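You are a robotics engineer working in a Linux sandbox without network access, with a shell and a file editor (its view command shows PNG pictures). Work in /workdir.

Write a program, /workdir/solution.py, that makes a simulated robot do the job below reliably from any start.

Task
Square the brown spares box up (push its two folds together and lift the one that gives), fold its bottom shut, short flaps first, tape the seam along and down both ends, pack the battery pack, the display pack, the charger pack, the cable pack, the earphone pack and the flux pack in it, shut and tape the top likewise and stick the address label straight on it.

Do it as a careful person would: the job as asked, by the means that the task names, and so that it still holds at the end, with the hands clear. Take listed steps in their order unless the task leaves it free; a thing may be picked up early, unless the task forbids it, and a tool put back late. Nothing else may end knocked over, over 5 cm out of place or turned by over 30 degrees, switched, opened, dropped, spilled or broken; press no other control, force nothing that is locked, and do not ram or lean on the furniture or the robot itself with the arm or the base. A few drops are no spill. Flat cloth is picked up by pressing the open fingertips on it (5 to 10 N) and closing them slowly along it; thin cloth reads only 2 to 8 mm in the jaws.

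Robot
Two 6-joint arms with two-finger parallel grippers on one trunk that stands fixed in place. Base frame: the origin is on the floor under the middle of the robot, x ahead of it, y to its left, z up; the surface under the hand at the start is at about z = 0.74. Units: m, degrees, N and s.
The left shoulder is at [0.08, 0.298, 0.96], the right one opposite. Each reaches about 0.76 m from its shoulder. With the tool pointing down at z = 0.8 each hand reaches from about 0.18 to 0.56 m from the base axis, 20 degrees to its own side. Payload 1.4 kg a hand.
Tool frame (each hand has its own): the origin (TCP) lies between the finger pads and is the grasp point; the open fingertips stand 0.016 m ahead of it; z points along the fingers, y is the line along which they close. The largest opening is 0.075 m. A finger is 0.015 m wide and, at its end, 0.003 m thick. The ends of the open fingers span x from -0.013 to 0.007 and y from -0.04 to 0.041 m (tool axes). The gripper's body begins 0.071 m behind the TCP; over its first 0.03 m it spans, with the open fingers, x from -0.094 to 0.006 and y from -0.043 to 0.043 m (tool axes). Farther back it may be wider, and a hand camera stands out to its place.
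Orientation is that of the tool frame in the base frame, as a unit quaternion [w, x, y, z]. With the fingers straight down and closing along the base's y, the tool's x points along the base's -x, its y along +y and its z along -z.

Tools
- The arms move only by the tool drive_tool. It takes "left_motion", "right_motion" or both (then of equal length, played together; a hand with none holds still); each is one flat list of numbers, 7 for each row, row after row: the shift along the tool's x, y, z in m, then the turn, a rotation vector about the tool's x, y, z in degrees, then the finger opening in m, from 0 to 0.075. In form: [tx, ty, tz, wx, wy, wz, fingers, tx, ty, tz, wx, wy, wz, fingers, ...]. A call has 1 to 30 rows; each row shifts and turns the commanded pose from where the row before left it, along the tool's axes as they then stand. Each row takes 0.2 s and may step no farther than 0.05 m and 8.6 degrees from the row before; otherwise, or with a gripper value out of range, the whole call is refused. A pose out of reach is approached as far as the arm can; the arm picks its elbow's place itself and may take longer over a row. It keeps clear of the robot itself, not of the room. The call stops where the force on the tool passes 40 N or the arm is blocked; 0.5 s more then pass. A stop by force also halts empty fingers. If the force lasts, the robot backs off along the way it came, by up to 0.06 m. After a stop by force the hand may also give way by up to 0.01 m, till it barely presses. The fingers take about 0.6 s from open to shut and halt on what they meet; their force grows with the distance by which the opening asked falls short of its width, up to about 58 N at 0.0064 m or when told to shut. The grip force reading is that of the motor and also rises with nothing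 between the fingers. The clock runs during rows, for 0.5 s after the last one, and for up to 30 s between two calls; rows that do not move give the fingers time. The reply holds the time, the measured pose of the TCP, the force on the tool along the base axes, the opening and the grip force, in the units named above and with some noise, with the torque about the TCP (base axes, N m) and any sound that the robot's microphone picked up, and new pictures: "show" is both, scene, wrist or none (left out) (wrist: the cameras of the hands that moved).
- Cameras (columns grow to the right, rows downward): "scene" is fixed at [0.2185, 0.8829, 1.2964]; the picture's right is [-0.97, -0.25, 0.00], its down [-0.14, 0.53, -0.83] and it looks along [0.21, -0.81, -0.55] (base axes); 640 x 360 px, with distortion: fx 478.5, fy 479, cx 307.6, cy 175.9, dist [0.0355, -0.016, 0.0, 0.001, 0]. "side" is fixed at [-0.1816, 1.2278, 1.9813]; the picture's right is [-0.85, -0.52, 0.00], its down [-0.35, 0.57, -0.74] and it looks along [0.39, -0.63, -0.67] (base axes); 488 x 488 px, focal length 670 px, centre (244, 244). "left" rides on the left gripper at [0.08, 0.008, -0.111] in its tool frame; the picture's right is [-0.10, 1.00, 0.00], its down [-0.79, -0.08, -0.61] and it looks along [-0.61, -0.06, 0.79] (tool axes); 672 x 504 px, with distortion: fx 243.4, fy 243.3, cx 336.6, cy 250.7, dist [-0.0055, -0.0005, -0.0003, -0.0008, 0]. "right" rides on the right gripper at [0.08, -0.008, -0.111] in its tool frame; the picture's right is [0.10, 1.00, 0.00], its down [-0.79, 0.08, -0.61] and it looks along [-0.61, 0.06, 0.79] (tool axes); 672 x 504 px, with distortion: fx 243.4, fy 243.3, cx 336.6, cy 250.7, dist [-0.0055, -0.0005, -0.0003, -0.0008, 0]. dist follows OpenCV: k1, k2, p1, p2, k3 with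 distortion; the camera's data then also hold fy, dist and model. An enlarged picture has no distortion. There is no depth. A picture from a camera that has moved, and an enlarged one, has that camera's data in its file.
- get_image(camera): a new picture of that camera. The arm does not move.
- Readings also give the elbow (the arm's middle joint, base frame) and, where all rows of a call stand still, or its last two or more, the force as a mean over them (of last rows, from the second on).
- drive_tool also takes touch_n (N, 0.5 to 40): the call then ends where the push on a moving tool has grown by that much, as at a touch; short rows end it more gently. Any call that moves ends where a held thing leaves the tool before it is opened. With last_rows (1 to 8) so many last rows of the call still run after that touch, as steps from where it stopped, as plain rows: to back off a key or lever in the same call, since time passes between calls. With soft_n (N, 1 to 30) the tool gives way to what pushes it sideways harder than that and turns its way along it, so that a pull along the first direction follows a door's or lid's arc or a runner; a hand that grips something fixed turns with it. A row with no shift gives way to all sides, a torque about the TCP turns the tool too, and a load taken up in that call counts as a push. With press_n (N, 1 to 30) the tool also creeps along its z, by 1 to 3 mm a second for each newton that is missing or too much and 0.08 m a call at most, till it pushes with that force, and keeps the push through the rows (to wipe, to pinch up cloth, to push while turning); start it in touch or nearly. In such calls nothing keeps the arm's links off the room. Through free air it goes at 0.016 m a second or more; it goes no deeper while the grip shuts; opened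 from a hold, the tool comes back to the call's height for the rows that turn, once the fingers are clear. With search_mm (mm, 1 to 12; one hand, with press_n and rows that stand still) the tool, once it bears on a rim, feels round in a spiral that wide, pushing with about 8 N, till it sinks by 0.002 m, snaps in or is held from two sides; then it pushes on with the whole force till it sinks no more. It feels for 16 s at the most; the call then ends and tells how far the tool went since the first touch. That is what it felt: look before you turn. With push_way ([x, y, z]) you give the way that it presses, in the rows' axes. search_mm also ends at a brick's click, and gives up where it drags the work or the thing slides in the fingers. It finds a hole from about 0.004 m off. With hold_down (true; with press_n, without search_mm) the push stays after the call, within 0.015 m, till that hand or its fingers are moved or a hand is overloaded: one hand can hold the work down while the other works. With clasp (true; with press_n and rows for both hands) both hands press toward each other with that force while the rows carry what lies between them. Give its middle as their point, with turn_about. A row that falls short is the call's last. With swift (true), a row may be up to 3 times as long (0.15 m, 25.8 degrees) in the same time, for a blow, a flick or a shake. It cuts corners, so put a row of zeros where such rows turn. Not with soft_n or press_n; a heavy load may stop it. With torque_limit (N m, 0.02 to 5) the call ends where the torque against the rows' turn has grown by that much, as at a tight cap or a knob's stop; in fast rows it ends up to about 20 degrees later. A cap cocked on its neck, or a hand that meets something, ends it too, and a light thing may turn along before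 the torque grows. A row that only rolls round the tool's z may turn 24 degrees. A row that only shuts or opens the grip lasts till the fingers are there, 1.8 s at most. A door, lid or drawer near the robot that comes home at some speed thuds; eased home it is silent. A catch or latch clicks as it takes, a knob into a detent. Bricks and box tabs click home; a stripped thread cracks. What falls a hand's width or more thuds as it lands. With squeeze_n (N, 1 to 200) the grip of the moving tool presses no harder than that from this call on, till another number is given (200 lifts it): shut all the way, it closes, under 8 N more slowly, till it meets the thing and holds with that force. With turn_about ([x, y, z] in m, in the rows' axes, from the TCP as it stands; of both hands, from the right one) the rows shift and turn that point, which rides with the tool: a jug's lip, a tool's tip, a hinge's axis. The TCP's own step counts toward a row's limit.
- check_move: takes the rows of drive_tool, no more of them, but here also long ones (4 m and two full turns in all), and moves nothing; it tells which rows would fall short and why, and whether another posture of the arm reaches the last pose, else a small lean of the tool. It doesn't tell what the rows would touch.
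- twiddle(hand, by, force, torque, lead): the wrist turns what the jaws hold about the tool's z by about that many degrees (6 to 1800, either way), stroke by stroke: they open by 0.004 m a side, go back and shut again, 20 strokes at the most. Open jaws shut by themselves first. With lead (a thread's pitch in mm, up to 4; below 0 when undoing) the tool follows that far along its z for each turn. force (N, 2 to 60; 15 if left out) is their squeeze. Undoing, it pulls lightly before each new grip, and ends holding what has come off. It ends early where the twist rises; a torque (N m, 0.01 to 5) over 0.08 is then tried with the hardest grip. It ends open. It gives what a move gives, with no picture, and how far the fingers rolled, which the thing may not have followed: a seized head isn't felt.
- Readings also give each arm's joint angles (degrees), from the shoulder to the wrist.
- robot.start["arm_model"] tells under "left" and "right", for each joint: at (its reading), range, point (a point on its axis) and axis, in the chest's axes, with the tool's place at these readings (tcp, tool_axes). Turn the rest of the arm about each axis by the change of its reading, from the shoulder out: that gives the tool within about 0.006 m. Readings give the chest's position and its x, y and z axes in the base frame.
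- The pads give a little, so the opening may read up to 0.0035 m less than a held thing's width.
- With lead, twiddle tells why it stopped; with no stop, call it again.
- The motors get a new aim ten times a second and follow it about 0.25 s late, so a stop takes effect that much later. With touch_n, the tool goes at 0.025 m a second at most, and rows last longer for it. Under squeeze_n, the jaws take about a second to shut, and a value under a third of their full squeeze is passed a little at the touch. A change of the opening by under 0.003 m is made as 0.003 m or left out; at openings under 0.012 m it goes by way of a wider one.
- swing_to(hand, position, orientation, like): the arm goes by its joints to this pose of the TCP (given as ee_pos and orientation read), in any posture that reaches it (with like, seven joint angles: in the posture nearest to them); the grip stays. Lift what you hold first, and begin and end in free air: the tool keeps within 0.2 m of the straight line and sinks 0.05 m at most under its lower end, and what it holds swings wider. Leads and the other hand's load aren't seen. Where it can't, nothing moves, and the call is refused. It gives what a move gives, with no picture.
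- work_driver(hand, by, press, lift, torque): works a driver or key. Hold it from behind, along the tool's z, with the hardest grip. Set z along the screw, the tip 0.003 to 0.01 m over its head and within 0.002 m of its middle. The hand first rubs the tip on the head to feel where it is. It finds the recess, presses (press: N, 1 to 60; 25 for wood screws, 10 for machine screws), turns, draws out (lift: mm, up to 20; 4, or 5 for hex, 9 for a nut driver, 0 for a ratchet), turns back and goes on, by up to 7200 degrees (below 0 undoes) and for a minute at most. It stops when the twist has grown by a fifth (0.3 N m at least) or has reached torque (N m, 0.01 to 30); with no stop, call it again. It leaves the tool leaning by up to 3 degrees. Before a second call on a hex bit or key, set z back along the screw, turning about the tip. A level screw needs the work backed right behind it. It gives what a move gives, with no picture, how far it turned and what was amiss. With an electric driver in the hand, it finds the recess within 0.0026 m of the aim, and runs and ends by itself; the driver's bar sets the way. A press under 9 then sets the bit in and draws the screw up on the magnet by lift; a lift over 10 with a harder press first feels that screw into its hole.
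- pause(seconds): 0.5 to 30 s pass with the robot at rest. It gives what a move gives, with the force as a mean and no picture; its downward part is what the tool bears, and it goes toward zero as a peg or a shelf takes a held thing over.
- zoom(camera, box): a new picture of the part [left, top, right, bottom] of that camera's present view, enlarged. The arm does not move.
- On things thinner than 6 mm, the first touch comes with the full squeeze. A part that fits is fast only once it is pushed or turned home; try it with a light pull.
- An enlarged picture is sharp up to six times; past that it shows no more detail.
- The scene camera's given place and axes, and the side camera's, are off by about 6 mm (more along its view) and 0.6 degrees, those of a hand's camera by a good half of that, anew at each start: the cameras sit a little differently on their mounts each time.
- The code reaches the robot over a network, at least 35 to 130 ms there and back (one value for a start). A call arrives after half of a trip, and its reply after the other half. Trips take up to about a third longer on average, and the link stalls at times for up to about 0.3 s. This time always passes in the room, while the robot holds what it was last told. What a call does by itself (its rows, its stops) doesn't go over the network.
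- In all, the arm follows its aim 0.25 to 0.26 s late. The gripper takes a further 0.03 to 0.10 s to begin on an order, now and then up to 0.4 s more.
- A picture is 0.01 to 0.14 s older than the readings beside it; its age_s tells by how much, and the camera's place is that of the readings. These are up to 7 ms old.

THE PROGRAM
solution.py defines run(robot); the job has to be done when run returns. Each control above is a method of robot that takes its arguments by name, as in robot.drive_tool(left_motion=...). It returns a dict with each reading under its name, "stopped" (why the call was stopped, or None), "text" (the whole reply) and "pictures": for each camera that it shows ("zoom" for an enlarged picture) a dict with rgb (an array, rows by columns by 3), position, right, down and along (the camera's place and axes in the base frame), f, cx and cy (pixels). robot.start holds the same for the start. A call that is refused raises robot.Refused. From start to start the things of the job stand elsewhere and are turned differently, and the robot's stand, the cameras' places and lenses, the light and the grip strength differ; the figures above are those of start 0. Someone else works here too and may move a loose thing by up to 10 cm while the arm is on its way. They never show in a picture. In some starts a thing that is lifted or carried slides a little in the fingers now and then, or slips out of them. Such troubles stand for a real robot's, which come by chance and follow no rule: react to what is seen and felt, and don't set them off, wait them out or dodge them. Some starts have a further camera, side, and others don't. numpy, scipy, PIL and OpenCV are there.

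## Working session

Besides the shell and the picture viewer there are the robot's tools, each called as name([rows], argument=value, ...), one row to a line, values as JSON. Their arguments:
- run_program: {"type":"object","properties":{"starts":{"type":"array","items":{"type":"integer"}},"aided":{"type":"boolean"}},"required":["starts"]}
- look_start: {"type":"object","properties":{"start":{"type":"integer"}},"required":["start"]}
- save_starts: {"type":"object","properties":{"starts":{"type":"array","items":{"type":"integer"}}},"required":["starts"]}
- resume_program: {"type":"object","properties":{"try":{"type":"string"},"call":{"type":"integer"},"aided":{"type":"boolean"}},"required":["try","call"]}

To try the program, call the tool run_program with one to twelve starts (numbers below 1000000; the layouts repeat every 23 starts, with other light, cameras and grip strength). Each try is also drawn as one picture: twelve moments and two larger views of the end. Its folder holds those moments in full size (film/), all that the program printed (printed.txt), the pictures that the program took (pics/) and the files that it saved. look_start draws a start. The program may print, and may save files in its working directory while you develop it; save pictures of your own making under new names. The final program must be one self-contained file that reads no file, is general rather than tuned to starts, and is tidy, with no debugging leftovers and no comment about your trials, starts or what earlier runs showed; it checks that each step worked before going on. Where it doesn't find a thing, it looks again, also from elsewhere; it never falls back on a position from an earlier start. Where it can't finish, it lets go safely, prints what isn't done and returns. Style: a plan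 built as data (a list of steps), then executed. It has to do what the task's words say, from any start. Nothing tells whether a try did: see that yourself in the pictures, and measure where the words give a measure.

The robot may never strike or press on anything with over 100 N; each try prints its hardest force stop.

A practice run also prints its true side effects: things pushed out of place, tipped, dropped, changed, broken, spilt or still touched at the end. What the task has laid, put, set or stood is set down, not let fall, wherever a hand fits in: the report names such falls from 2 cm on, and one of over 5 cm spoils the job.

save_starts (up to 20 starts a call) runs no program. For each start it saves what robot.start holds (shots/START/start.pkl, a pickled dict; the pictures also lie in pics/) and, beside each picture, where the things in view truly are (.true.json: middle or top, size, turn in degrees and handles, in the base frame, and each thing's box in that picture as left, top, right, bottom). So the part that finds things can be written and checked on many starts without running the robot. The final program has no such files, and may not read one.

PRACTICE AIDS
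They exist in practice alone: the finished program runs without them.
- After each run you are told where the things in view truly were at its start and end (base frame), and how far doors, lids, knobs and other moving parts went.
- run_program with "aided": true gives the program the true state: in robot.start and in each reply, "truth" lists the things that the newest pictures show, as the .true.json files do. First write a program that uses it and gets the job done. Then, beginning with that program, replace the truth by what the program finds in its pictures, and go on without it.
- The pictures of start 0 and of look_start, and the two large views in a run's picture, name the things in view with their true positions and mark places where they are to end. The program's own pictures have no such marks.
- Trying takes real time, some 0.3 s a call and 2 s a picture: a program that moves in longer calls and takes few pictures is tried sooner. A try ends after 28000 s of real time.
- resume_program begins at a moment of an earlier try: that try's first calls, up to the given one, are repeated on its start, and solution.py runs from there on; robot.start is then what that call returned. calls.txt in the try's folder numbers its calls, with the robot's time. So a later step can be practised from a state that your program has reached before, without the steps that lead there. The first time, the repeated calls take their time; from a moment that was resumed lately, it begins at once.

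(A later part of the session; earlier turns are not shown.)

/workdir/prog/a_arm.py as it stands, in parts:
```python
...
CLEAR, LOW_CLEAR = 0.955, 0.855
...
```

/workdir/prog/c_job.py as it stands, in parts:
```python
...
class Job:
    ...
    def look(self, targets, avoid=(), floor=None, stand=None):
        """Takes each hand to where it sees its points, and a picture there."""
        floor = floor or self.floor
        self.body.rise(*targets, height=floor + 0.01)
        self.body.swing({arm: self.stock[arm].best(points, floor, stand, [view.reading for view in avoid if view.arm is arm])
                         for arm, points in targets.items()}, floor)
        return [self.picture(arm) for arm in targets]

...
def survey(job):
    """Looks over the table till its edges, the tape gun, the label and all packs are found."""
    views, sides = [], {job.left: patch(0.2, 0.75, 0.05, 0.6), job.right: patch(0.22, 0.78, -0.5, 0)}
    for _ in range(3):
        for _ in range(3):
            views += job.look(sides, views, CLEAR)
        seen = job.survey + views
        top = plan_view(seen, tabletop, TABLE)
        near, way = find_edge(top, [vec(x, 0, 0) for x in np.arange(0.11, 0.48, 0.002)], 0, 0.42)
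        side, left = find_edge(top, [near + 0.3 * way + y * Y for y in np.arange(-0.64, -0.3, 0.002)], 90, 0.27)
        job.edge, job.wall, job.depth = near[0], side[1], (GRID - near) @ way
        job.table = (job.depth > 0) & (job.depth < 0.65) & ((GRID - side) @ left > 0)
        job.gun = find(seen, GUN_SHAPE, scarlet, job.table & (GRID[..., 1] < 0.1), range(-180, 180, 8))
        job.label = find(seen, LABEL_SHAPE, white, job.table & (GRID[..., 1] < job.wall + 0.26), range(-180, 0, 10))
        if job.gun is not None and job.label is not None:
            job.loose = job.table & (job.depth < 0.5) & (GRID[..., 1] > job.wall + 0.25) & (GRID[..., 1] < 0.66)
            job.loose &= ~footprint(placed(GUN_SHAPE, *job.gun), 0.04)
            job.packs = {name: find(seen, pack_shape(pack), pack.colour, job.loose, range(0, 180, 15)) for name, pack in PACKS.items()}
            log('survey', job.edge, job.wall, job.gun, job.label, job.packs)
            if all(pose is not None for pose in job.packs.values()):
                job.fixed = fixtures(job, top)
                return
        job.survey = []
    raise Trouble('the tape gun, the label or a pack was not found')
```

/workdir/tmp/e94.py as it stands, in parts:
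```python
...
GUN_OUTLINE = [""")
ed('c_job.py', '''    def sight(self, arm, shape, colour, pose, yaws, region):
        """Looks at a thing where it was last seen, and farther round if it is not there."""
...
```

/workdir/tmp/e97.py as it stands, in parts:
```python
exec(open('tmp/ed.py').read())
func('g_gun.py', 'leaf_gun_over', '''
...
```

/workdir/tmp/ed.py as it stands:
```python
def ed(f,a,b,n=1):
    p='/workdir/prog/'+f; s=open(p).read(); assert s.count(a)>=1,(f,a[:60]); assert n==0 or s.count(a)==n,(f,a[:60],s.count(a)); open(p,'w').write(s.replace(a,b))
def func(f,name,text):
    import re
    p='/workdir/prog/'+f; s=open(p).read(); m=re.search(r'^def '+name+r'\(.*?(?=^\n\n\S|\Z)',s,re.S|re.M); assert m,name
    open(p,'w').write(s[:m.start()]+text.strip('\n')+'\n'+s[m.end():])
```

View /workdir/tmp/m.png

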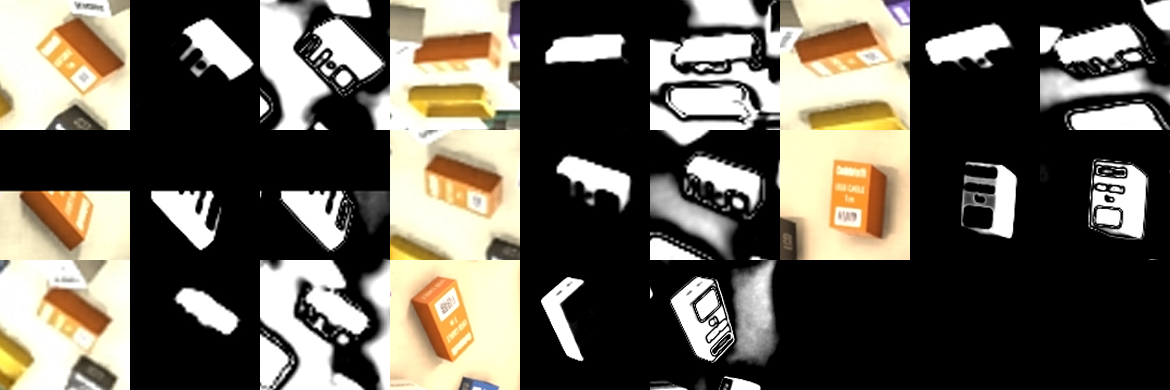

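```bash
cd /workdir && python3 - <<'E'
exec(open('tmp/ed.py').read())
ed('c_job.py','''    for _ in range(3):
        for _ in range(3):
            views += job.look(sides, views, CLEAR)''','''    for leniency in (0, 0, 0.15):
        for _ in range(3):
            views += job.look(sides, views, CLEAR)''')
ed('c_job.py','''job.loose, range(0, 180, 15)) for name''','''job.loose, range(0, 180, 15), leniency) for name''')
E
cat prog/e_square.py prog/f_flaps.py
```

```text
# ---------------------------------------------------------------- squaring the box up

FOLD = (LENGTH + WIDTH) / 2
STILTS, UPRIGHT = TABLE + FLAP + HALF, TABLE + CARD / 2 + HALF
CROSSWISE, FOR_TAPE, FOR_LABEL = (0.41, 0.02, -80), (0.455, -0.01, -31), (0.41, 0.02, -95)


def flat_place(job):
    """Where the flat box is best opened: well on the table, with room for a finger beside the tape gun."""
    taken = footprint(placed(GUN_OUTLINE, *job.gun))
    for y in np.arange(-0.01, 0.15, 0.005):
        pose = vec(max(0.405, job.edge + 0.1), y, -87)
        if not (taken & footprint(placed([brick(-FOLD, FOLD, -0.125, 0.125, 0, 0), brick(0, FOLD + 0.03, -0.04, 0.04, 0, 0)], *pose), 0.012)).any():
            break
    return pose


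def work_zone(job):
    """The part of the table that the box and the hands need."""
    target = flat_place(job)
    swept = [solid for pose in np.linspace(job.box[:3], target, 6)[1:] for solid in lying_tube(*pose, 2)]
    return footprint(swept, 0.008) | (range_from(level(target, 0) - (FOLD + 0.02) * heading(target[2])) < 0.065) | (GRID[..., 1] < 0.23)


def make_room(job):
    clear_zone(job, work_zone(job))


def locate_lying(job, shear=2):
    """Measures the place, yaw and shear of the box while it lies on a long wall."""
    views, guess = [], vec(*job.box[:3], shear)
    for attempt in range(3):
        corners = lying_tube(*guess).reshape(-1, 3)[::7]
        for _ in range(1 + attempt):
            views += job.look({arm: corners if attempt == 0 else patch(0.2, 0.66, -0.26, 0.3) for arm in job.arms}, views)
        if attempt:
            guess[:3] = find_shape(plan_view(views, brown, TABLE + 0.008), lying_tube(0, 0, 0, 2), range(-150, 30, 4))[0]
        fits = [align(views, lying_tube, guess + vec(0, 0, 0, more), (0.02, 0.02, 5, 15), brown, (40, 30, 22, 14, 8, 5, 3, 3))
                for more in ((0,) if shear == 2 else (0, -20, 20, 2 - shear))]
        fit = max(fits, key=lambda fit: fit.share)
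        log('lying', fit.values, fit.share, fit.count, state(2))
        if fit.share > 0.6:
            job.box = fit.values
            return job.box
    raise Trouble('the box is not to be seen')


def slide_flat(job):
    """Slides the flat box to its place with a fingertip of each hand, aiming past it since the fingers give."""
    target = flat_place(job)
    for attempt in range(8):
        pose = locate_lying(job)[:3]
        change = target - pose
        if norm(change[:2]) < 0.012 + 0.002 * attempt and abs(change[2]) < 4 + attempt:
            return
        change *= min(1, 40 / max(abs(change[2]), 1))
        change += np.clip(0.6 * change, (-0.008, -0.008, -4), (0.008, 0.008, 4))
        paths = {arm: [] for arm in job.arms}
        for k in np.linspace(0, 1, int(norm(change[:2]) / 0.012 + abs(change[2]) / 5) + 3):
            for arm in job.arms:
                out = heading(90 * arm.side + (k - 0.5) * change[2])
                place = level(pose + k * change, TABLE + 0.009) + 0.095 * out
                paths[arm].append(Goal(place, arm.lean(place, 0.25 * X - Z - 0.4 * out, -X), 0))
        if job.hover({arm: path[0] for arm, path in paths.items()}) and job.body.move({arm: raised(path[0], 0.015) for arm, path in paths.items()}):
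            slide(job.body, paths, 5 + attempt / 2)
            job.box[:3] = pose + change
        job.rise(*job.arms)
    raise Trouble('the flat box does not slide')


def folds(job):
    """The box's left fold and its hinge on the table, and the ways along and across it."""
    x, y, yaw, shear = job.box
    u = heading(yaw)
    middle = vec(x, y, TABLE + CARD) - WIDTH / 2 * cos(shear) * u
    return middle - LENGTH / 2 * u, middle + LENGTH / 2 * u, u, cross(Z, u)


def stop_at_fold(fold, u, v):
    """The left fingertip as a stop at the left fold."""
    return Goal(level(fold, TABLE) - 0.004 * u, frame(sin(42) * u - cos(42) * Z + 0.1 * v, -v), 0)


def shifted(goal, by, **changes):
    return goal._replace(place=goal.place + by, **changes)


def touch_down(job, goals):
    """Brings fingertips down on the table, and tells how high it is to each of them."""
    job.hover(goals)
    job.body.move({arm: raised(goal, 0.015) for arm, goal in goals.items()})
    job.body.move({arm: raised(goal, -0.004) for arm, goal in goals.items()}, 0.005)
    return [np.clip(arm.at()[2] - TABLE, -0.005, 0.005) for arm in goals]


def crack(job):
    """Pushes the two folds together and lifts the right one as it gives, till the end walls are upright."""
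    body, left, right = job.body, job.left, job.right
    fold, hinge, u, v = folds(job)
    stop, push = stop_at_fold(fold, u, v), Goal(level(hinge, TABLE) + (WIDTH + 0.005) * u, frame(0.08 * v - Z, -v), 0)
    ground = touch_down(job, {left: shifted(stop, -0.014 * u), right: shifted(push, 0.014 * u)})
    stop, push = raised(stop, ground[0]), raised(push, ground[1] + 0.003)
    body.move({left: shifted(stop, 0.002 * Z - 0.014 * u), right: shifted(push, 0.001 * Z + 0.014 * u)}, rows=2)
    body.move({left: raised(stop, 0.001), right: push}, 0.005)

    def squeeze(angle, force, rows=2):
        place = hinge + (WIDTH + 0.003) * (cos(angle) * u + sin(angle) * Z) + (ground[1] - 0.004) * Z
        way = unit(place - stop.place)
        return body.move({left: stop._replace(force=force * (way @ u) * u - (4 + 0.3 * force) * Z),
                          right: Goal(place, right.lean(place, 0.08 * v - Z, -v, 2), 0, 0.4 * Z - force * way)}, rows=rows)

    squeeze(1, 6)
    squeeze(12, 6, 4)
    span = norm(right.at() - left.at())
    for force in (12, 16, 19, 22, 25, 28, 31, 31):
        squeeze(np.interp(force, (12, 22), (14, 22)), force, 3)
        rep(f'F{force} {(span - norm(right.at() - left.at())) * 1000:.1f}', right); peek()
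        given = norm(right.at() - left.at()) < span + 0.0013 - 0.00056 * force
        if given:
            break
    extra, angle = 0, 12
    for _ in range(16 * given):
        reach = right.at() - (left.at() - stop.place) @ u * u - hinge
        last, angle = angle, atan(reach[2] + 0.004, reach @ u)
        if angle > 92 or angle < 10:
            break
        extra = np.clip(extra + 0.15 * (10 - (angle - last)), -3, 8)
        squeeze(angle + 10, np.interp(angle, (14, 25, 60, 95), (force, 0.6 * force, 6, 5)) + extra)
        log('arc', angle, norm(reach), extra)
    body.pause(3)
    for back in np.arange(angle - 10, 35, -12) if given else (3,):
        squeeze(back, np.interp(back, (3, 30, 60, 90), (3, -6, 0, 2)))
    body.move({left: shifted(stop, 0.004 * Z - 0.01 * u), right: right.goal()._replace(place=right.at() + 0.03 * u)})
    body.move({left: shifted(stop, 0.05 * Z - 0.04 * u)})
    job.rise(left, right)
    job.box[:2] += (WIDTH / 2 * (cos(45) - 1) * u)[:2]
    job.box[3] = 45


def overbend(job, most):
    """Takes the raised fold between two fingers and bends the walls past square, since they spring back."""
    body, left, right = job.body, job.left, job.right
    fold, hinge, u, v = folds(job)

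    def notch(angle, force=0, slope=None, off=0):
        tilt = np.interp(angle, (0, 90, 145), (45, 40, 22))
        corner = hinge + WIDTH * (cos(angle) * u + sin(angle) * Z) + 0.0035 * (u + Z)
        upper = corner - 0.033 * (cos(tilt) + sin(tilt) / np.tan(np.radians(max(angle, 90 - tilt)))) * u
        place, way = upper + 0.0165 * (cos(tilt) * u - sin(tilt) * Z), unit(corner - fold)
        way = way if slope is None else cos(slope) * u + sin(slope) * Z
        return Goal(place + off * way, right.lean(place, 0.15 * v - cos(tilt) * Z - sin(tilt) * u, -v), 0.03, -force * way)

    stop, start = stop_at_fold(fold, u, v), job.box[3]
    job.hover({right: notch(start, off=0.05)})
    stop = raised(stop, touch_down(job, {left: shifted(stop, -0.014 * u)})[0])
    body.move({left: shifted(stop, 0.002 * Z - 0.014 * u), right: notch(start, off=0.04)}, rows=2)
    body.move({left: raised(stop, 0.001), right: notch(start, off=0.012)}, 0.008)
    body.move({left: stop._replace(force=-5 * Z), right: notch(start, 2)}, 0.006)
    rep('nest'); peek()
    angles = np.arange(start, 108, 4)
    body.play({left: [stop._replace(force=3 * u - 7 * Z)] * len(angles), right: [notch(angle, 4.5) for angle in angles]})
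    rep('108'); peek()
    body.move({right: notch(108, 7, 62)}, rows=2)
    body.move({left: shifted(stop, 0.003 * Z - 0.005 * u)})
    body.move({left: shifted(stop, 0.1 * Z - 0.15 * u)}, 0.025)
    rep('free'); peek()
    body.play({right: [notch(angle, 6, 62) for angle in np.linspace(108, most, 12)]})
    rep('most', right); peek()
    zoom(hinge, 0.3)
    body.pause(9)
    peek()
    body.play({right: [notch(angle, np.interp(angle, (90, most), (0, 4)), 62) for angle in np.linspace(most, 88, 12)]
               + [notch(88, off=off) for off in (0.02, 0.04)]})
    job.rise(left, right)
    job.box[:2] += (WIDTH / 2 * (cos(90) - cos(start)) * u)[:2]
    job.box[3] = 90


def square_up(job):
    most = 140
    for _ in range(6):
        if job.box[3] < 25:
            job.floor = LOW_CLEAR
            slide_flat(job)
            job.floor = 0.92
            crack(job)
        else:
            overbend(job, most)
            most += 4
        if locate_lying(job, job.box[3])[3] > 84:
            return
    raise Trouble('the box does not stay square')


def clasp(job, middle, yaw, gap=0.0, force=0.0):
    """Goals for the two shut hands against the end walls."""
    u, goals = heading(yaw), {}
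    for arm in job.arms:
        inward = arm.side * u
        place = middle - (LENGTH / 2 + CARD + gap) * inward
        goals[arm] = Goal(place, arm.lean(place, 0.68 * inward - 0.7 * Z + 0.22 * cross(Z, u), cross(u, Z)), 0, force * inward)
    return goals


def take_between(job, middle, yaw, force):
    job.hover(clasp(job, middle, yaw, 0.035))
    job.body.move(clasp(job, middle, yaw, 0.014))
    job.body.move(clasp(job, middle, yaw), 0.005)
    job.body.move(clasp(job, middle, yaw, 0, force), rows=3)


def let_go(job, middle, yaw):
    job.body.move(clasp(job, middle, yaw, 0.004), rows=2)
    job.body.move(clasp(job, middle, yaw, 0.035), 0.012)
    job.rise(*job.arms)


def raising(job, target, dip, along, swing, rows):
    """Goals for a hand that takes the upper flap at the near end and tips the box up onto its far end at the target.

    The hand begins dipped so far below level, so far along the flap's edge, and swung so far in the flap's plane.
    """
    goals = []
    for k in np.linspace(0, 1, rows):
        pitch, pose = dip + (88 - dip) * k, job.box[:3] + (target - job.box[:3]) * min(k / 0.7, 1)
        u, v = heading(pose[2]), heading(pose[2] + 90)
        height = (2 * HALF + FLAP) * sin(90 * k) + (WIDTH + 1.5 * CARD) * cos(90 * k) + np.interp(k, (0, 0.15, 0.7, 1), (0, 0.025, 0.02, 0.011))
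        hinge, inward = level(pose, TABLE + height) + along * u + (k * (HALF + WIDTH / 2) - HALF) * v, cos(pitch) * v - sin(pitch) * Z
        axes = frame(cos(swing) * inward + sin(swing) * u, -u)
        if not goals:
            goals = [Goal(hinge - FLAP * v + 0.016 * cross(u, inward) + depth * inward, axes, 0.06) for depth in (-0.018, 0.032)]
        goals.append(Goal(hinge - 0.05 * inward + 0.008 * (1 - k) * v, axes, 0))
    return goals


def plan_raising(job):
    """The place and the goals for tipping the box up, with the flattest hand that the left arm can manage."""
    ways = product((0.06, 0.1, 0.14), (27, 34, 41, 48), (0, 0.03, -0.03, 0.06, -0.06), range(-10, 41, 10))
    for y, *grasp in sorted(ways, key=lambda way: 200 * way[0] + way[1] + 150 * abs(way[2]) + abs(way[3]) / 10):
        target = vec(max(job.edge + 0.1, 0.37), y, -80)
        if all(job.left.margin(goal) > 3 for goal in raising(job, target, *grasp, 4)):
            log('raising', y, grasp)
            return target, raising(job, target, *grasp, 22)
    raise Trouble('the flap of the box is out of reach')


def stand_up(job):
    """Pinches the upper bottom flap and tips the open box up by it."""
    body, left = job.body, job.left
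    for _ in range(4):
        target, (before, inside, *path) = plan_raising(job)
        job.park(job.right)
        job.rise(left)
        left.opening = before.opening
        if body.swing({left: left.solve(raised(before, 0.06))}, 0.92) and body.reach(left, before) < 0.01 and body.reach(left, inside) < 0.01:
            zoom(inside.place, 0.12)
            for k, opening in ((0.3, 0.045), (0.6, 0.03), (0.9, 0.016), (1, 0)):
                body.play({left: [shifted(inside, k * (path[0].place - inside.place), opening=opening)]})
            rep('pinched', left); peek(); zoom(inside.place, 0.12)
            if body.play({left: path}):
                job.box[:3], job.middle = target, STILTS
            rep('stood', left)
        job.floor = 1.0
        body.grip(left, 0.05)
        body.move({left: shifted(left.goal(), -0.035 * left.axes[:, 2])}, 0.015)
        job.rise(left)
        left.opening = 0
        locate_box(job, (STILTS if job.middle is None else None, job.flaps))
        if job.middle == STILTS:
            return
        if job.box[3] < 84:
            square_up(job)
    raise Trouble('the box does not stand up')


def locate_box(job, *others):
    """Measures the place, yaw and shear of the squared box. The others are ways (middle, flaps) in which it may also stand."""
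    views, stances = [], ((job.middle, job.flaps), *others)
    for attempt in range(4):
        corners, guesses = np.concatenate(job.box_outline())[::7], [job.box] * len(stances)
        for _ in range(2):
            views += job.look({arm: corners if attempt < 2 else patch(0.2, 0.7, -0.3, 0.3) for arm in job.arms}, views)
        if attempt:
            image = plan_view(views, brown, TABLE) * plan_view(views, brown, TABLE + 0.09) * (range_from(job.box) < 0.35)
            yaws = job.box[2] + np.arange(-5, 6) * 8 if attempt == 1 else range(-140, 40, 8)
            guesses = [vec(*find_shape(image, [np.concatenate(box_shape(*stance, 0, 0, 0, 90))], yaws)[0], 90) for stance in stances]
        fits = [(align(views, partial(box_shape, *stance), guess, (0.02, 0.02, 8, 8), brown, (40, 30, 22, 14, 8, 5, 3, 3)), stance)
                for stance, guess in zip(stances, guesses)]
        fit, stance = max(fits, key=lambda pair: pair[0].share)
        log('standing', fit.values, [f.share for f, _ in fits], fit.count, state(2))
        if fit.share > 0.6:
            job.box, (job.middle, job.flaps) = fit.values, stance
            return job.box
    raise Trouble('the box is not to be seen')


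# ---------------------------------------------------------------- folding the flaps

def rim(job, height=0.0):
    """The middle of the box's upper end, and the ways along and across it."""
    u = heading(job.box[2])
    return level(job.box, job.middle + HALF + height), u, cross(Z, u)


def site(job, x, y, yaw):
    """The pose nearest to this one at which the box stands well on the table and clear of what is behind."""
    behind = GRID[job.fixed & (job.depth > 0.2) & (np.abs(GRID[..., 1] - y) < 0.12), 0].min(initial=1)
    half = (LENGTH * abs(cos(yaw)) + WIDTH * abs(sin(yaw))) / 2
    return vec(min(max(x, job.edge + max(half - 0.01, 0.115)), behind - half - 0.015), y, yaw)


def shove(job, x, y, yaw):
    """Slides the standing box between two fingertips till it is at about this pose."""
    target = site(job, x, y, yaw)
    for _ in range(4):
        pose = job.box[:3]
        change = target - pose
        if norm(change[:2]) < 0.018 and abs(change[2]) < 5:
            return
        height = job.middle + 0.008
        take_between(job, level(pose, height), pose[2], 5)
        stages = [clasp(job, level(pose + k * change, height), pose[2] + k * change[2], 0, 5)
                  for k in np.linspace(0, 1, int(norm(change[:2]) / 0.01 + abs(change[2]) / 4) + 3)]
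        job.body.play({arm: [stage[arm] for stage in stages + stages[-1:]] for arm in job.arms})
        rep('shoved'); peek()
        let_go(job, level(target, height), target[2])
        job.box[:3] = target
        locate_box(job)
    raise Trouble('the box does not go to its place')


def bend_short_flaps(job):
    """Bends both short flaps well past level, since they spring back, and draws the fingers out. Tells how far they went."""
    body = job.body
    middle, u, v = rim(job, -CARD)

    def fingers(angle, radius, force=0.0, gap=0.0):
        goals, tilt = {}, np.interp(angle, (90, 150), (18, 12))
        for arm in job.arms:
            out = -arm.side * u
            place = middle + (LENGTH / 2 + gap - radius * sin(angle)) * out + radius * cos(angle) * Z - 0.009 * v
            goals[arm] = Goal(place, arm.lean(place, 0.25 * v - cos(tilt) * Z - sin(tilt) * out, sin(10) * out - cos(10) * v, 4), 0,
                              -force * (cos(angle) * out + sin(angle) * Z))
        return goals

    def sweep(stages):
        stages = [fingers(*stage) for stage in stages]
        body.play({arm: [stage[arm] for stage in stages] for arm in job.arms})

    def bent():
        return min(atan(LENGTH / 2 + (arm.at() - middle) @ u * arm.side, arm.at()[2] - middle[2]) for arm in job.arms)

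    job.hover(fingers(0, 0.1, gap=0.03))
    body.move(fingers(0, 0.055, gap=0.02), 0.02)
    peek('before')
    for angles in np.split(np.linspace(7.5, 142.5, 18), 3):
        sweep((angle, np.interp(angle, (0, 60, 150), (0.055, 0.052, 0.044)), np.interp(angle, (0, 30), (2, 7))) for angle in angles)
        rep(bent()); peek()
    for force in (8.5, 10, 12):
        if bent() < 144:
            sweep([(142.5, 0.045, force)] * 2)
            log('more', bent())
    body.pause(10 if bent() > 125 else 1)
    rep(bent()); peek()
    reached = bent()
    sweep([(145, 0.048, 3), (137, 0.053, 1), (130, 0.058)])
    sweep([(120, 0.064), (110, 0.068), (100, 0.068), (85, 0.068), (60, 0.06), (30, 0.06)])
    body.move(fingers(0, 0.1, gap=0.03))
    return reached


def fold_short_flaps(job):
    for _ in range(3):
        reached = bend_short_flaps(job)
        job.flaps[[1, 3]] = 90
        locate_box(job)
        if reached > 132:
            return
    raise Trouble('a short flap does not stay down')


def fold_long_flap(job, out, pusher, push, slope, backer, back):
    """Bends one long flap down to level while the other hand backs the opposite wall."""
    body, radius = job.body, 0.055
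    middle, u, _ = rim(job, 0.001)
    back = back._replace(place=middle - (WIDTH / 2 + 0.002) * out - 0.012 * Z)
    angles = np.arange(-30, 120)
    gaps = 0.002 + (FLAP - radius) * np.tan(np.radians(np.maximum(slope - angles, 0)))
    angle, more, drift, aside, brace = -6, 1.5, 0, np.zeros(2), np.zeros(3)
    for _ in range(40):
        aim = min(angle + 12, 93)
        along, normal = cos(aim) * Z - sin(aim) * out, cos(aim) * out + sin(aim) * Z
        force = aside @ (along, u) - (more + np.interp(aim, (0, 10, 50), (0, 2, 6))) * normal
        place = middle + (WIDTH / 2 + drift) * out + radius * along + np.interp(aim, angles, gaps) * normal
        body.play({pusher: [push._replace(place=place, force=force)], backer: [back._replace(force=brace - 0.85 * (force @ out) * out)]})
        miss = back.place - backer.at(back.point)
        drift, brace = np.clip(-miss @ out, -0.02, 0.02), np.clip(brace + 0.4 * backer.force_for(miss, back.point), -3, 3)
        reach = pusher.at(push.point) - middle - (WIDTH / 2 + drift) * out
        last, angle = angle, np.interp(atan(-reach @ out, reach[2]), angles - atan(gaps, radius), angles)
        short = np.hypot(radius, np.interp(angle, angles, gaps)) - np.hypot(reach @ out, reach[2])
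        needed = pusher.force_for(short * (cos(angle) * Z - sin(angle) * out) - (reach @ u) * u, push.point)
        aside = np.clip(aside + 0.6 * needed @ np.column_stack([along, u]), (-4, -3), (4, 3))
        more = np.clip(more + 0.12 * (8 - (angle - last)), -3, 8)
        log('flap', round(angle), round(short * 1000), round(drift * 1000), more, aside.round(1), brace.round(1))
        if angle > 80 and angle - last < 1.5:
            break
    body.pause(3)
    peek()
    push = push._replace(place=pusher.at(push.point))
    body.move({pusher: push, backer: shifted(back, -0.02 * out)}, rows=2)
    body.move({pusher: raised(push, 0.075)}, 0.015)
    if angle < 80:
        raise Trouble('a long flap does not go down')


def fold_long_flaps(job):
    body, left, right = job.body, job.left, job.right
    middle, u, v = rim(job, 0.001)
    slant, pair = frame(sin(35) * u - cos(35) * Z, -u), vec(-0.01, 0, 0.016)
    near = Goal(middle - 0.095 * v + 0.055 * Z, frame(0.36 * v - Z, -v), 0.06, None, pair)
    far = Goal(middle + 0.095 * v + 0.055 * Z, slant, 0, None, TIP + 0.003 * np.sign(-slant[:, 1] @ v) * Y)
    behind = far._replace(place=middle + 0.09 * v - 0.012 * Z, axes=rotation(-30 * u) @ slant)
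    before = near._replace(place=middle - 0.087 * v - 0.012 * Z, axes=frame(0.9 * v - Z, -v))
    job.hover({left: shifted(behind, 0.02 * v), right: shifted(near, -0.01 * v)})
    body.move({left: behind, right: near}, 0.02)
    fold_long_flap(job, -v, right, near, 18, left, behind)
    body.move({left: far, right: shifted(before, 0.072 * Z - 0.018 * v)})
    body.move({right: before}, 0.02)
    fold_long_flap(job, v, left, far, 10, right, before)
    job.rise(left, right)
    job.flaps[[0, 2]] = 50
    locate_box(job)
```

```bash
cd /workdir && cat prog/g_gun.py prog/h_tape.py
```

```text
# ---------------------------------------------------------------- handling the tape gun

HANDLE, ROLLER, BUTT, GUN_WEIGHT = vec(-0.05, -0.019, 0.02), vec(0.1415, -0.0505, 0.029), vec(-0.149, -0.019, 0.029), 4.2
Grip = namedtuple('Grip', 'way tilt slide depth', defaults=(0, 0, 0))
Grip.__doc__ = 'How the handle lies in the hand; way is 1 with the camera over the roll, -1 with it over the butt.'
TURNING, TAPING = Grip(-1, 0, -0.01, 0.005), Grip(1, 8)
CARRYING = [TURNING, TAPING, *(Grip(way, -way * tilt, -0.01, 0.005) for tilt in (12, 24) for way in (-1, 1)), Grip(1, 22), Grip(-1, -12, -0.025, 0.005)]


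def in_hand(grip):
    """The gun's axes and origin in the tool's frame."""
    axes = frame(sin(grip.tilt) * X - cos(grip.tilt) * Z, grip.way * X).T
    return axes, -axes @ (HANDLE + vec(grip.slide, 0, grip.depth))


def gun_goal(grip, place, axes, point):
    """The goal that brings a point of the gun to a place, with the gun turned to these axes."""
    own, origin = in_hand(grip)
    return Goal(place, axes @ own.T, None, None, origin + own @ point)


def gun_lying(grip, pose):
    axes = rotation(pose[2] * Z)
    return gun_goal(grip, level(pose, TABLE) + axes @ HANDLE, axes, HANDLE)


def holds_gun(job):
    return 0.016 < job.right.width < 0.028


def bear(job, grip):
    """Allows for the gun's weight and size in the right hand, or for none."""
    job.grip, job.right.load, job.right.bulk = grip, None, HULL
    if grip:
        axes, origin = in_hand(grip)
        job.right.load, job.right.bulk = (GUN_WEIGHT, origin + axes @ vec(0.035, 0, 0.029)), np.vstack([HULL, origin + np.concatenate(GUN_OUTLINE) @ axes.T])


def check_grip(job):
    """Measures from the hub of the roll how the gun lies in the hand now. False if it has slid too far for taping."""
    view, (place, axes) = job.picture(job.right), job.right.chain(job.right.angles)[2:]

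    def hub(tilt, slide, depth, aside):
        own, origin = in_hand(Grip(1, tilt, slide, depth))
        return [place + (origin + (GUN_SHAPE[1] + aside * Y) @ own.T) @ axes.T]

    for slip in (0, 1, 2, -1):
        guess = vec(*job.grip[1:], 0) + slip * vec(13, 0, 0.007, 0)
        fit = align([view], hub, guess, (10, 0.01, 0.002, 0.002), scarlet, (60, 40, 22, 14, 8, 5, 3, 3))
        log('grip', fit.values, fit.share, fit.count, job.right.width)
        if holds_gun(job) and fit.share > 0.5:
            bear(job, Grip(1, *fit.values[:3]))
            return abs(job.grip.tilt - TAPING.tilt) < 9 and abs(job.grip.slide) < 0.012
    return False


def locate_gun(job):
    """Finds the gun, and turns it back if it has fallen on its wrong side."""
    for _ in range(5):
        job.gun, kind = job.sight(job.right, [GUN_SHAPE, UPTURNED_GUN], scarlet, job.gun, range(-180, 180, 8), GRID[..., 0] > 0)
        log('gun', job.gun, kind, DEV['T'] and (DEV['T']['red tape gun']['centre'], DEV['T']['red tape gun']['yaw'], DEV['T']['red tape gun']['tilt']))
        if kind == 0:
            return job.gun
        leaf_gun_over(job)
    raise Trouble('the tape gun does not lie flat')


def gun_margin(job, grip, pose):
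    return min(job.right.margin(raised(gun_lying(grip, pose), height), job.wall) for height in (0, 0.06, 0.12))


def take_gun(job, grip, height):
    """Lifts the gun by its handle from where it was last seen. False if it is not held."""
    body, arm = job.body, job.right
    goal = gun_lying(grip, job.gun)._replace(opening=0.05)
    if job.hover({arm: goal}) and body.move({arm: raised(goal, 0.07)}):
        fit = align([job.picture(arm)], lambda *pose: placed(GUN_SHAPE, *pose), job.gun, (0.01, 0.01, 2), scarlet)
        log('close', fit[:4])
        if fit.share > 0.45 and norm((fit.values - job.gun)[:2]) < 0.012:
            goal = gun_lying(grip, fit.values)._replace(opening=0.05)
            if body.move({arm: raised(goal, 0.035)}) and body.move({arm: goal}, 0.01) and body.grip(arm, 0, squeeze_n=200) and holds_gun(job):
                rep('grip', arm)
                bear(job, grip)
                body.move({arm: raised(goal, height)._replace(opening=0)}, 0.02)
                rep('lifted', arm)
                if holds_gun(job):
                    return True
    bear(job, None)
    body.grip(arm, 0.05)
    job.rise(arm)
    return False


def lay_gun(job, pose):
    """Lays the held gun on the table, keeping it low if the way is free. False if it slipped out."""
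    body, arm, goal = job.body, job.right, gun_lying(job.grip if job.grip in CARRYING else TAPING, pose)
    low = arm.solve(raised(goal, 0.035))
    swept = footprint(arm.hull(np.linspace(arm.wanted, low, 12)))
    free = arm.at()[2] < 0.82 and not (swept & (footprint(job.box_outline(), 0.01) | (job.fixed & (job.depth > 0)))).any()
    log('low way', free)
    if holds_gun(job) and free:
        body.swing({arm: low}, TABLE + 0.02)
    elif holds_gun(job) and job.hover({arm: goal}):
        body.move({arm: raised(goal, 0.1)})
    for height, step in ((0.035, 0.02), (0.003, 0.008)):
        if holds_gun(job):
            body.move({arm: raised(goal, height)}, step)
            rep(height, arm)
    laid = holds_gun(job)
    job.gun = pose if laid else vec(*arm.at(in_hand(job.grip)[1])[:2], pose[2])
    bear(job, None)
    body.move({arm: arm.goal()}, rows=3)
    rep('down', arm)
    body.grip(arm, 0.045)
    body.move({arm: raised(arm.goal(), 0.06 * laid)}, 0.02)
    job.rise(arm)
    return laid


def gun_places(job, yaws):
    """Poses for the gun that are clear of the box's places, the roomiest and nearest first."""
    boxes = [placed(tube(90, [0] * 8), *site(job, *pose)) for pose in (FOR_TAPE, CROSSWISE, FOR_LABEL, for_packing(job))]
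    room, sleeve = distance_to(footprint(sum(boxes, []), 0.012) | (job.fixed & (job.depth > 0))), distance_to(footprint(boxes[0]))
    outline = np.concatenate([patch(-0.15, -0.04, -0.048, 0.012), patch(0, 0.148, -0.055, -0.015), disc(0.039, 0.0075, 0.048, 0, 0)[:24]])
    places, choices = GRID[25:130:2, 35:160:2].reshape(-1, 3), []
    for yaw in yaws:
        gap = sample(room, cells(places[:, None] + outline @ rotation(-yaw * Z))).min(1)
        support = sample(job.depth.astype(np.float32), cells(places[:, None] + 0.03 * heading(yaw)))[:, 0]
        wrist = sample(sleeve, cells(places[:, None] + rotation(yaw * Z) @ (HANDLE - 0.07 * X)))[:, 0]
        cost = np.linalg.norm(places - level(job.gun, 0), axis=1) + abs(yaw) / 1000
        cost -= 20 * np.minimum(gap, 0.035) + 20 * np.minimum(support, 0.07) + 8 * np.minimum(wrist, 0.115)
        choices += [(cost[k], *places[k, :2], yaw) for k in np.flatnonzero((gap > 0.008) & (support > 0.045))]
    return np.reshape(sorted(choices), (-1, 4))[:, 1:]


def gun_berth(job):
    """A pose for the gun in which the hand can take it either way round."""
    for pose in gun_places(job, [*range(-130, -25, 10), *range(40, 135, 10)]):
        if all(gun_margin(job, grip, pose) > 9 for grip in (TAPING, TURNING)):
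            return pose
    raise Trouble('there is no room to turn the tape gun')


def take_butt(job, butt, along, force):
    """Takes the fallen gun near the end of its handle. Tells the way round and how far from the end, or None."""
    body, arm, grasps, room = job.body, job.right, {}, distance_to(footprint(job.box_outline()))
    for inset, tilt, way in product((0.035, 0.058), (0, -12, 12, -24, 24), (1, -1)):
        place = butt + inset * along - 0.015 * Z
        grasps[way, inset, tilt] = Goal(place, arm.lean(place, sin(tilt) * along - cos(tilt) * Z, way * along, 3, 0.4), 0.05)

    def ease(goal):
        return min(arm.margin(goal, job.wall), 3) + 60 * min(room[cell_of(goal.place - 0.06 * goal.axes[:, 0])], 0.05)

    (way, inset, _), goal = max(grasps.items(), key=lambda grasp: ease(grasp[1]))
    log('butt', way, inset, _, arm.margin(goal, job.wall))
    if arm.margin(goal, job.wall) < -6:
        raise Trouble('the tape gun has fallen out of reach')
    down = job.hover({arm: goal}) and body.move({arm: raised(goal, 0.05)}) and body.move({arm: goal}, 0.01)
    return (way, inset) if down and body.grip(arm, 0, squeeze_n=force) and arm.width > 0.016 else None


def leaf_gun_over(job):
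    """Raises the upturned gun by its butt, held so lightly that it swings, and lays it down the other way from its nose on."""
    body, arm = job.body, job.right
    held = take_butt(job, placed([BUTT * (1, -1, 0.7)], *job.gun)[0], heading(job.gun[2]), 18)

    def propped(pose, pitch):
        lever = (ROLLER[0] - BUTT[0] - held[1]) * vec(-cos(pitch), 0, sin(pitch))
        place, along = placed([vec(ROLLER[0], BUTT[1], 0.014) + lever], *pose)[0], heading(pose[2])
        return Goal(place, arm.lean(place + 0.03 * Z, sin(pitch) * along - Z, -held[0] * along, 4, 0.3), 0)

    def suits(pose):
        return (all(arm.margin(raised(propped(pose, pitch), 0.03), job.wall) > 3 for pitch in (75, 40, 0))
                and job.depth[cell_of(propped(pose, 90).place)] > 0.04 and any(gun_margin(job, grip, pose) > 5 for grip in CARRYING))

    pose = held and next(filter(suits, gun_places(job, range(-180, 180, 30))[::7]), None)
    log('leaf', pose)
    if pose is not None:
        top = raised(propped(pose, 75), 0.04)
        for height in np.linspace(TABLE, top.place[2], 4)[1:]:
            body.rise(arm, height=height)
        zoom(arm.at() - 0.15 * Z, 0.3); log('hung', arm.width, DEV['T'] and DEV['T']['red tape gun'])
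        if holds_gun(job) and body.swing({arm: arm.solve(top)}, top.place[2] - 0.01):
            body.move({arm: propped(pose, 75)}, 0.01)
            body.play({arm: [propped(pose, pitch) for pitch in np.linspace(75, 0, 24)]})
        zoom(level(pose, 0.8), 0.3); log('laid', arm.width, DEV['T'] and DEV['T']['red tape gun'])
        job.gun = pose if holds_gun(job) else vec(*arm.at()[:2], pose[2])
    body.grip(arm, 0.045, squeeze_n=200)
    job.rise(arm)


def lies_at(pose, other):
    return norm((pose - other)[:2]) < 0.02 and abs(wrap(pose[2] - other[2])) < 12


def move_gun(job, pose):
    """Lays the gun at this pose, by way of its berth if no one grip reaches there."""
    laid = False
    for _ in range(8):
        if lies_at(locate_gun(job), pose) and laid:
            return
        ways = product([pose] if lies_at(job.gun, job.berth) else [pose, job.berth], CARRYING)
        end, grip = max(ways, key=lambda way: min(gun_margin(job, way[1], job.gun), gun_margin(job, way[1], way[0]), 1))
        log('carry', end, grip, gun_margin(job, grip, job.gun), gun_margin(job, grip, end))
        if gun_margin(job, grip, job.gun) < -15:
            raise Trouble('the tape gun is out of reach')
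        laid = take_gun(job, grip, 0.038) and lay_gun(job, end)
    raise Trouble('the tape gun does not get to its place')


def turn_gun(job):
    """Lays the gun so that the hand can take it the way round that taping needs."""
    job.home, job.berth = locate_gun(job), gun_berth(job)
    log('berth', job.berth)
    move_gun(job, job.berth)


def return_gun(job):
    move_gun(job, job.home)


# ---------------------------------------------------------------- taping

END, ROLLER_RADIUS, LEG = LENGTH / 2 + CARD, 0.012, 0.062


def press_down(job, goal, stages):
    """Presses the left hand on the box by stages of (height, force, opening), without letting it wander."""
    trim = np.zeros(3)
    for height, force, opening in stages:
        pressing = raised(goal, height)._replace(opening=opening, force=trim - force * Z)
        job.body.play({job.left: [pressing] * 2})
        trim = trim + 0.6 * job.left.force_for((goal.place - job.left.at()) * FLAT)
        rep('press', job.left)
    return pressing


def hold_seam(job):
    """Shuts both long flaps with the left hand's two fingers."""
    middle, u, _ = rim(job, 0.003)
    ajar = job.flaps[0] < 90
    goal = Goal(middle - 0.02 * u, frame(u - Z, -u), 0.07 if ajar else 0.044)
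    job.hover({job.left: goal})
    job.body.move({job.left: raised(goal, 0.04 if ajar else 0.012)}, 0.012)
    peek('low')
    stages = [(0.03, 2, 0.07), (0.02, 7, 0.06), (0.01, 12, 0.05)] if ajar else [(0.003, 0, 0.044), (0, 4, 0.044), (0, 10, 0.044)]
    return press_down(job, goal, stages + [(0, 16, 0.044), (0, 22, 0.044)])


def hold_beside(job):
    """Moves the left hand off the seam and holds the box down beside it."""
    (middle, u, v), body, left = rim(job, 0.003), job.body, job.left
    goal, here = Goal(middle - 0.01 * u + 0.058 * v, frame(0.45 * u - Z - 0.55 * v, -u), 0), left.goal()
    body.move({left: here}, rows=2)
    body.move({left: raised(here, 0.015)})
    body.move({left: raised(goal, 0.015)})
    body.move({left: raised(goal, 0.002)}, rows=2)
    return press_down(job, goal, [(0, force, 0) for force in (3, 9, 18)])


class Roller:
    """Leads the gun's roller round the box, with a set force against it and learnt forces along and across the seam.

    A place is (along, up) from the middle of the seam. The side is 0 on the first end wall, 90 on top, 180 on the last.
    """

    def __init__(self, job, aside):
        self.job, self.hold, self.side, self.lean = job, None, 0, 0
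        middle, self.u, self.v = rim(job, 0.003)
        self.middle = middle + aside * self.v
        self.effort, self.bias, self.ripped, self.cut = np.zeros(2), np.zeros(3), False, False

    def goal(self, along, up, lean):
        x, y = sin(lean) * self.u - cos(lean) * Z, sin(lean) * Z + cos(lean) * self.u
        return gun_goal(self.job.grip, self.middle + along * self.u + up * Z, np.column_stack([x, y, cross(x, y)]), ROLLER)

    def at(self):
        return (self.job.right.at(self.goal(0, 0, 0).point) - self.middle) @ np.column_stack([self.u, Z])

    def play(self, goals):
        """Moves the gun, and listens for the tape coming off its roll or parting. Low on the walls it may part."""
        job = self.job
        if self.cut or not holds_gun(job):
            raise Trouble('the tape has parted too soon' if self.cut else 'the tape gun has slipped')
        job.body.play({job.right: goals, job.left: [self.hold] * len(goals)})
        self.ripped, self.cut = self.ripped or job.body.heard('rip'), job.body.heard('snap') and self.at()[1] > -0.031

    def check_feed(self):
        if not self.ripped:
            raise Trouble('the tape does not stick')
        self.ripped = False

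    def leave(self):
        """Takes the gun off the box and above it."""
        along, up = self.at() + 0.022 * vec(cos(self.side), sin(self.side))
        for height in (up, max(up, 0.045)):
            self.job.body.move({self.job.right: self.goal(along, height, self.lean)}, rows=3)

    def glide(self, path, lean, pull):
        """Takes the roller round an edge without touching it, against the pull of the tape alone."""
        force = pull @ np.array([self.u, Z]) + self.bias
        self.play([self.goal(*place, lean)._replace(force=force) for place in path])
        log('glide', (self.at() * 1000).round(), (np.array(path[-1]) * 1000).round(), 'rip' * self.job.body.heard('rip'))

    def land(self, along, up, side, lean):
        """Presses the tape on at one place."""
        for force in (2, 4, 6):
            self.step(along, up, side, lean, force, gain=0.3)

    def step(self, along, up, side, lean, force, free=False, gain=0.6):
        job, goal, self.side, self.lean = self.job, self.goal(along, up, lean), side, lean
        normal, ways = cos(side) * self.u + sin(side) * Z, np.array([cos(side) * Z - sin(side) * self.u, self.v])
        if not free:
            goal = shifted(goal, normal * np.clip((job.right.at(goal.point) - goal.place) @ normal, -0.012, 0.012))
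        self.play([goal._replace(force=self.effort @ ways - force * normal)])
        miss = ways @ (goal.place - job.right.at(goal.point))
        log(f'side {side} lean {lean:.0f} at', (self.at() * 1000).round(), 'miss', (miss * 1000).round(), 'N', force, self.effort.round(1), 'rip' * job.body.heard('rip'))
        self.effort = np.clip(self.effort + gain * ways @ job.right.force_for(miss @ ways, goal.point), -5, 5)


def lay_first_leg(job, roller):
    """Sticks the tape's end on the first end wall and rolls up it. Tells where the roller runs on that wall."""
    wall = END + ROLLER_RADIUS
    job.body.move({job.right: roller.goal(wall + 0.02, -LEG, 0)}, 0.015)
    check_grip(job); gunrep(roller)
    for gap in (0.016, 0.012, 0.008, 0.004):
        roller.step(wall + gap, -LEG, 0, 0, 0, free=True)
    roller.bias = roller.effort[0] * Z + roller.effort[1] * roller.v
    roller.land(wall - 0.006, -LEG, 0, 0)
    for up in np.arange(0.005 - LEG, -0.009, 0.005):
        roller.step(wall, up, 0, 0, 5.5)
    check_grip(job); gunrep(roller)
    roller.check_feed()
    return roller.at()[0]


def lay_seam(job, roller, wall):
    """Rolls round the first edge and along the seam. Tells how high the roller runs at its end."""
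    roller.glide([(wall, -0.01), (wall, -0.002), (wall, 0.006), (wall, 0.014), (wall - 0.002, 0.02)], 0, vec(0, 0.4))
    roller.glide([(wall - 0.008, 0.022), (wall - 0.015, 0.021), (wall - 0.021, 0.019), (wall - 0.024, 0.016)], 0, vec(-0.4, 0))
    roller.effort[0] = 0.4
    roller.land(wall - 0.026, ROLLER_RADIUS, 90, 0)
    for k, along in enumerate(np.arange(wall - 0.034, 0.035, -0.008)):
        roller.step(along, ROLLER_RADIUS, 90, k / 2, 5.5)
    gunrep(roller)
    roller.hold = hold_beside(job)
    for k, along in enumerate(np.arange(0.028, -0.1, -0.01)):
        if k % 6 == 0:
            check_grip(job); gunrep(roller)
        roller.step(along, ROLLER_RADIUS, 90, np.interp(along, (-0.092, 0.03), (61, 5)), 5.5)
    roller.check_feed()
    return roller.at()[1]


def lay_last_leg(job, roller, wall, top):
    """Goes round the last edge and down the wall, and tips the blade into the tape.

    The tape is pressed on high up, before the blade passes the edge, since loose tape would be cut there.
    """
    roller.step(wall + 0.028, top, 90, 61, 5)
    roller.bias = roller.effort[1] * roller.v
    roller.glide([(wall + inset, top + 0.002) for inset in (0.022, 0.014, 0.006, -0.002, -0.006)], 61, vec(-0.6, 0))
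    roller.glide([(wall - gap, top - drop) for gap, drop in ((0.007, 0.005), (0.007, 0.012), (0.005, 0.018), (0.002, 0.023))], 61, vec(0, -0.4))
    roller.effort[0] = 0.4
    roller.land(wall, top - 0.026, 180, 61)
    gunrep(roller); zoom(roller.middle - 0.1 * roller.u, 0.1)
    for k, drop in enumerate(np.linspace(0.032, LEG + ROLLER_RADIUS, 8)):
        roller.step(wall, top - drop, 180, np.interp(k, (3, 7), (61, 55)), 5)
    check_grip(job); gunrep(roller)
    roller.check_feed()
    for lean in np.arange(50, 24, -4):
        roller.step(wall, top - LEG - ROLLER_RADIUS, 180, lean, 5)
        if job.body.heard('snap'):
            return
    raise Trouble('the tape is not cut')


def ready_gun(job, aside):
    """Brings the gun before the first end wall. If it slides in the fingers on the way, it is taken anew."""
    body, right = job.body, job.right
    for _ in range(6):
        job.park(job.left)
        if not lies_at(locate_gun(job), job.berth):
            move_gun(job, job.berth)
            locate_box(job)
            shove(job, *FOR_TAPE)
            job.park(job.left)
        if take_gun(job, TAPING, 0.11):
            roller = Roller(job, aside)
            if (check_grip(job) and job.rise(right) and holds_gun(job)
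                    and body.swing({right: right.solve(roller.goal(0.18, 0.06, 0))}, job.floor - 0.01)):
                body.anchor(right)
                if body.move({right: roller.goal(0.18, 0, 0)}) and check_grip(job):
                    return roller
            lay_gun(job, job.berth)
        locate_box(job)
    raise Trouble('the tape gun does not stay firm in the hand')


def lay_strip(job, aside):
    """Lays one strip over the seam and both ends, and puts the gun down. Tells what went wrong, if anything."""
    body, left, roller, fault = job.body, job.left, ready_gun(job, aside), None
    roller.hold = hold_seam(job)
    try:
        wall = lay_first_leg(job, roller)
        lay_last_leg(job, roller, wall - 2 * (END + ROLLER_RADIUS), lay_seam(job, roller, wall))
    except Trouble as trouble:
        fault = trouble
        log('FAULT', trouble)
    roller.leave()
    gunrep(roller); zoom(roller.middle - 0.1 * roller.u, 0.1)
    body.move({left: left.goal()}, rows=2)
    body.move({left: raised(left.goal(), 0.04)})
    job.park(left)
    lay_gun(job, job.berth)
    return fault


def tape(job):
    """Tapes the seam, and again if the strip was not whole or the flaps have come up."""
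    ajar, shut, job.floor = job.flaps, vec(90, 90, 90, 90, *job.flaps[4:]), job.middle + HALF + 0.088
    for aside in (0.002, 0.009, -0.006, 0.003):
        fault, job.flaps = lay_strip(job, aside), shut
        locate_box(job, (job.middle, ajar))
        if not fault and job.flaps is shut:
            job.floor = job.middle + HALF + 0.03
            return
        shove(job, *FOR_TAPE)
    raise fault or Trouble('the tape does not hold the flaps')
```

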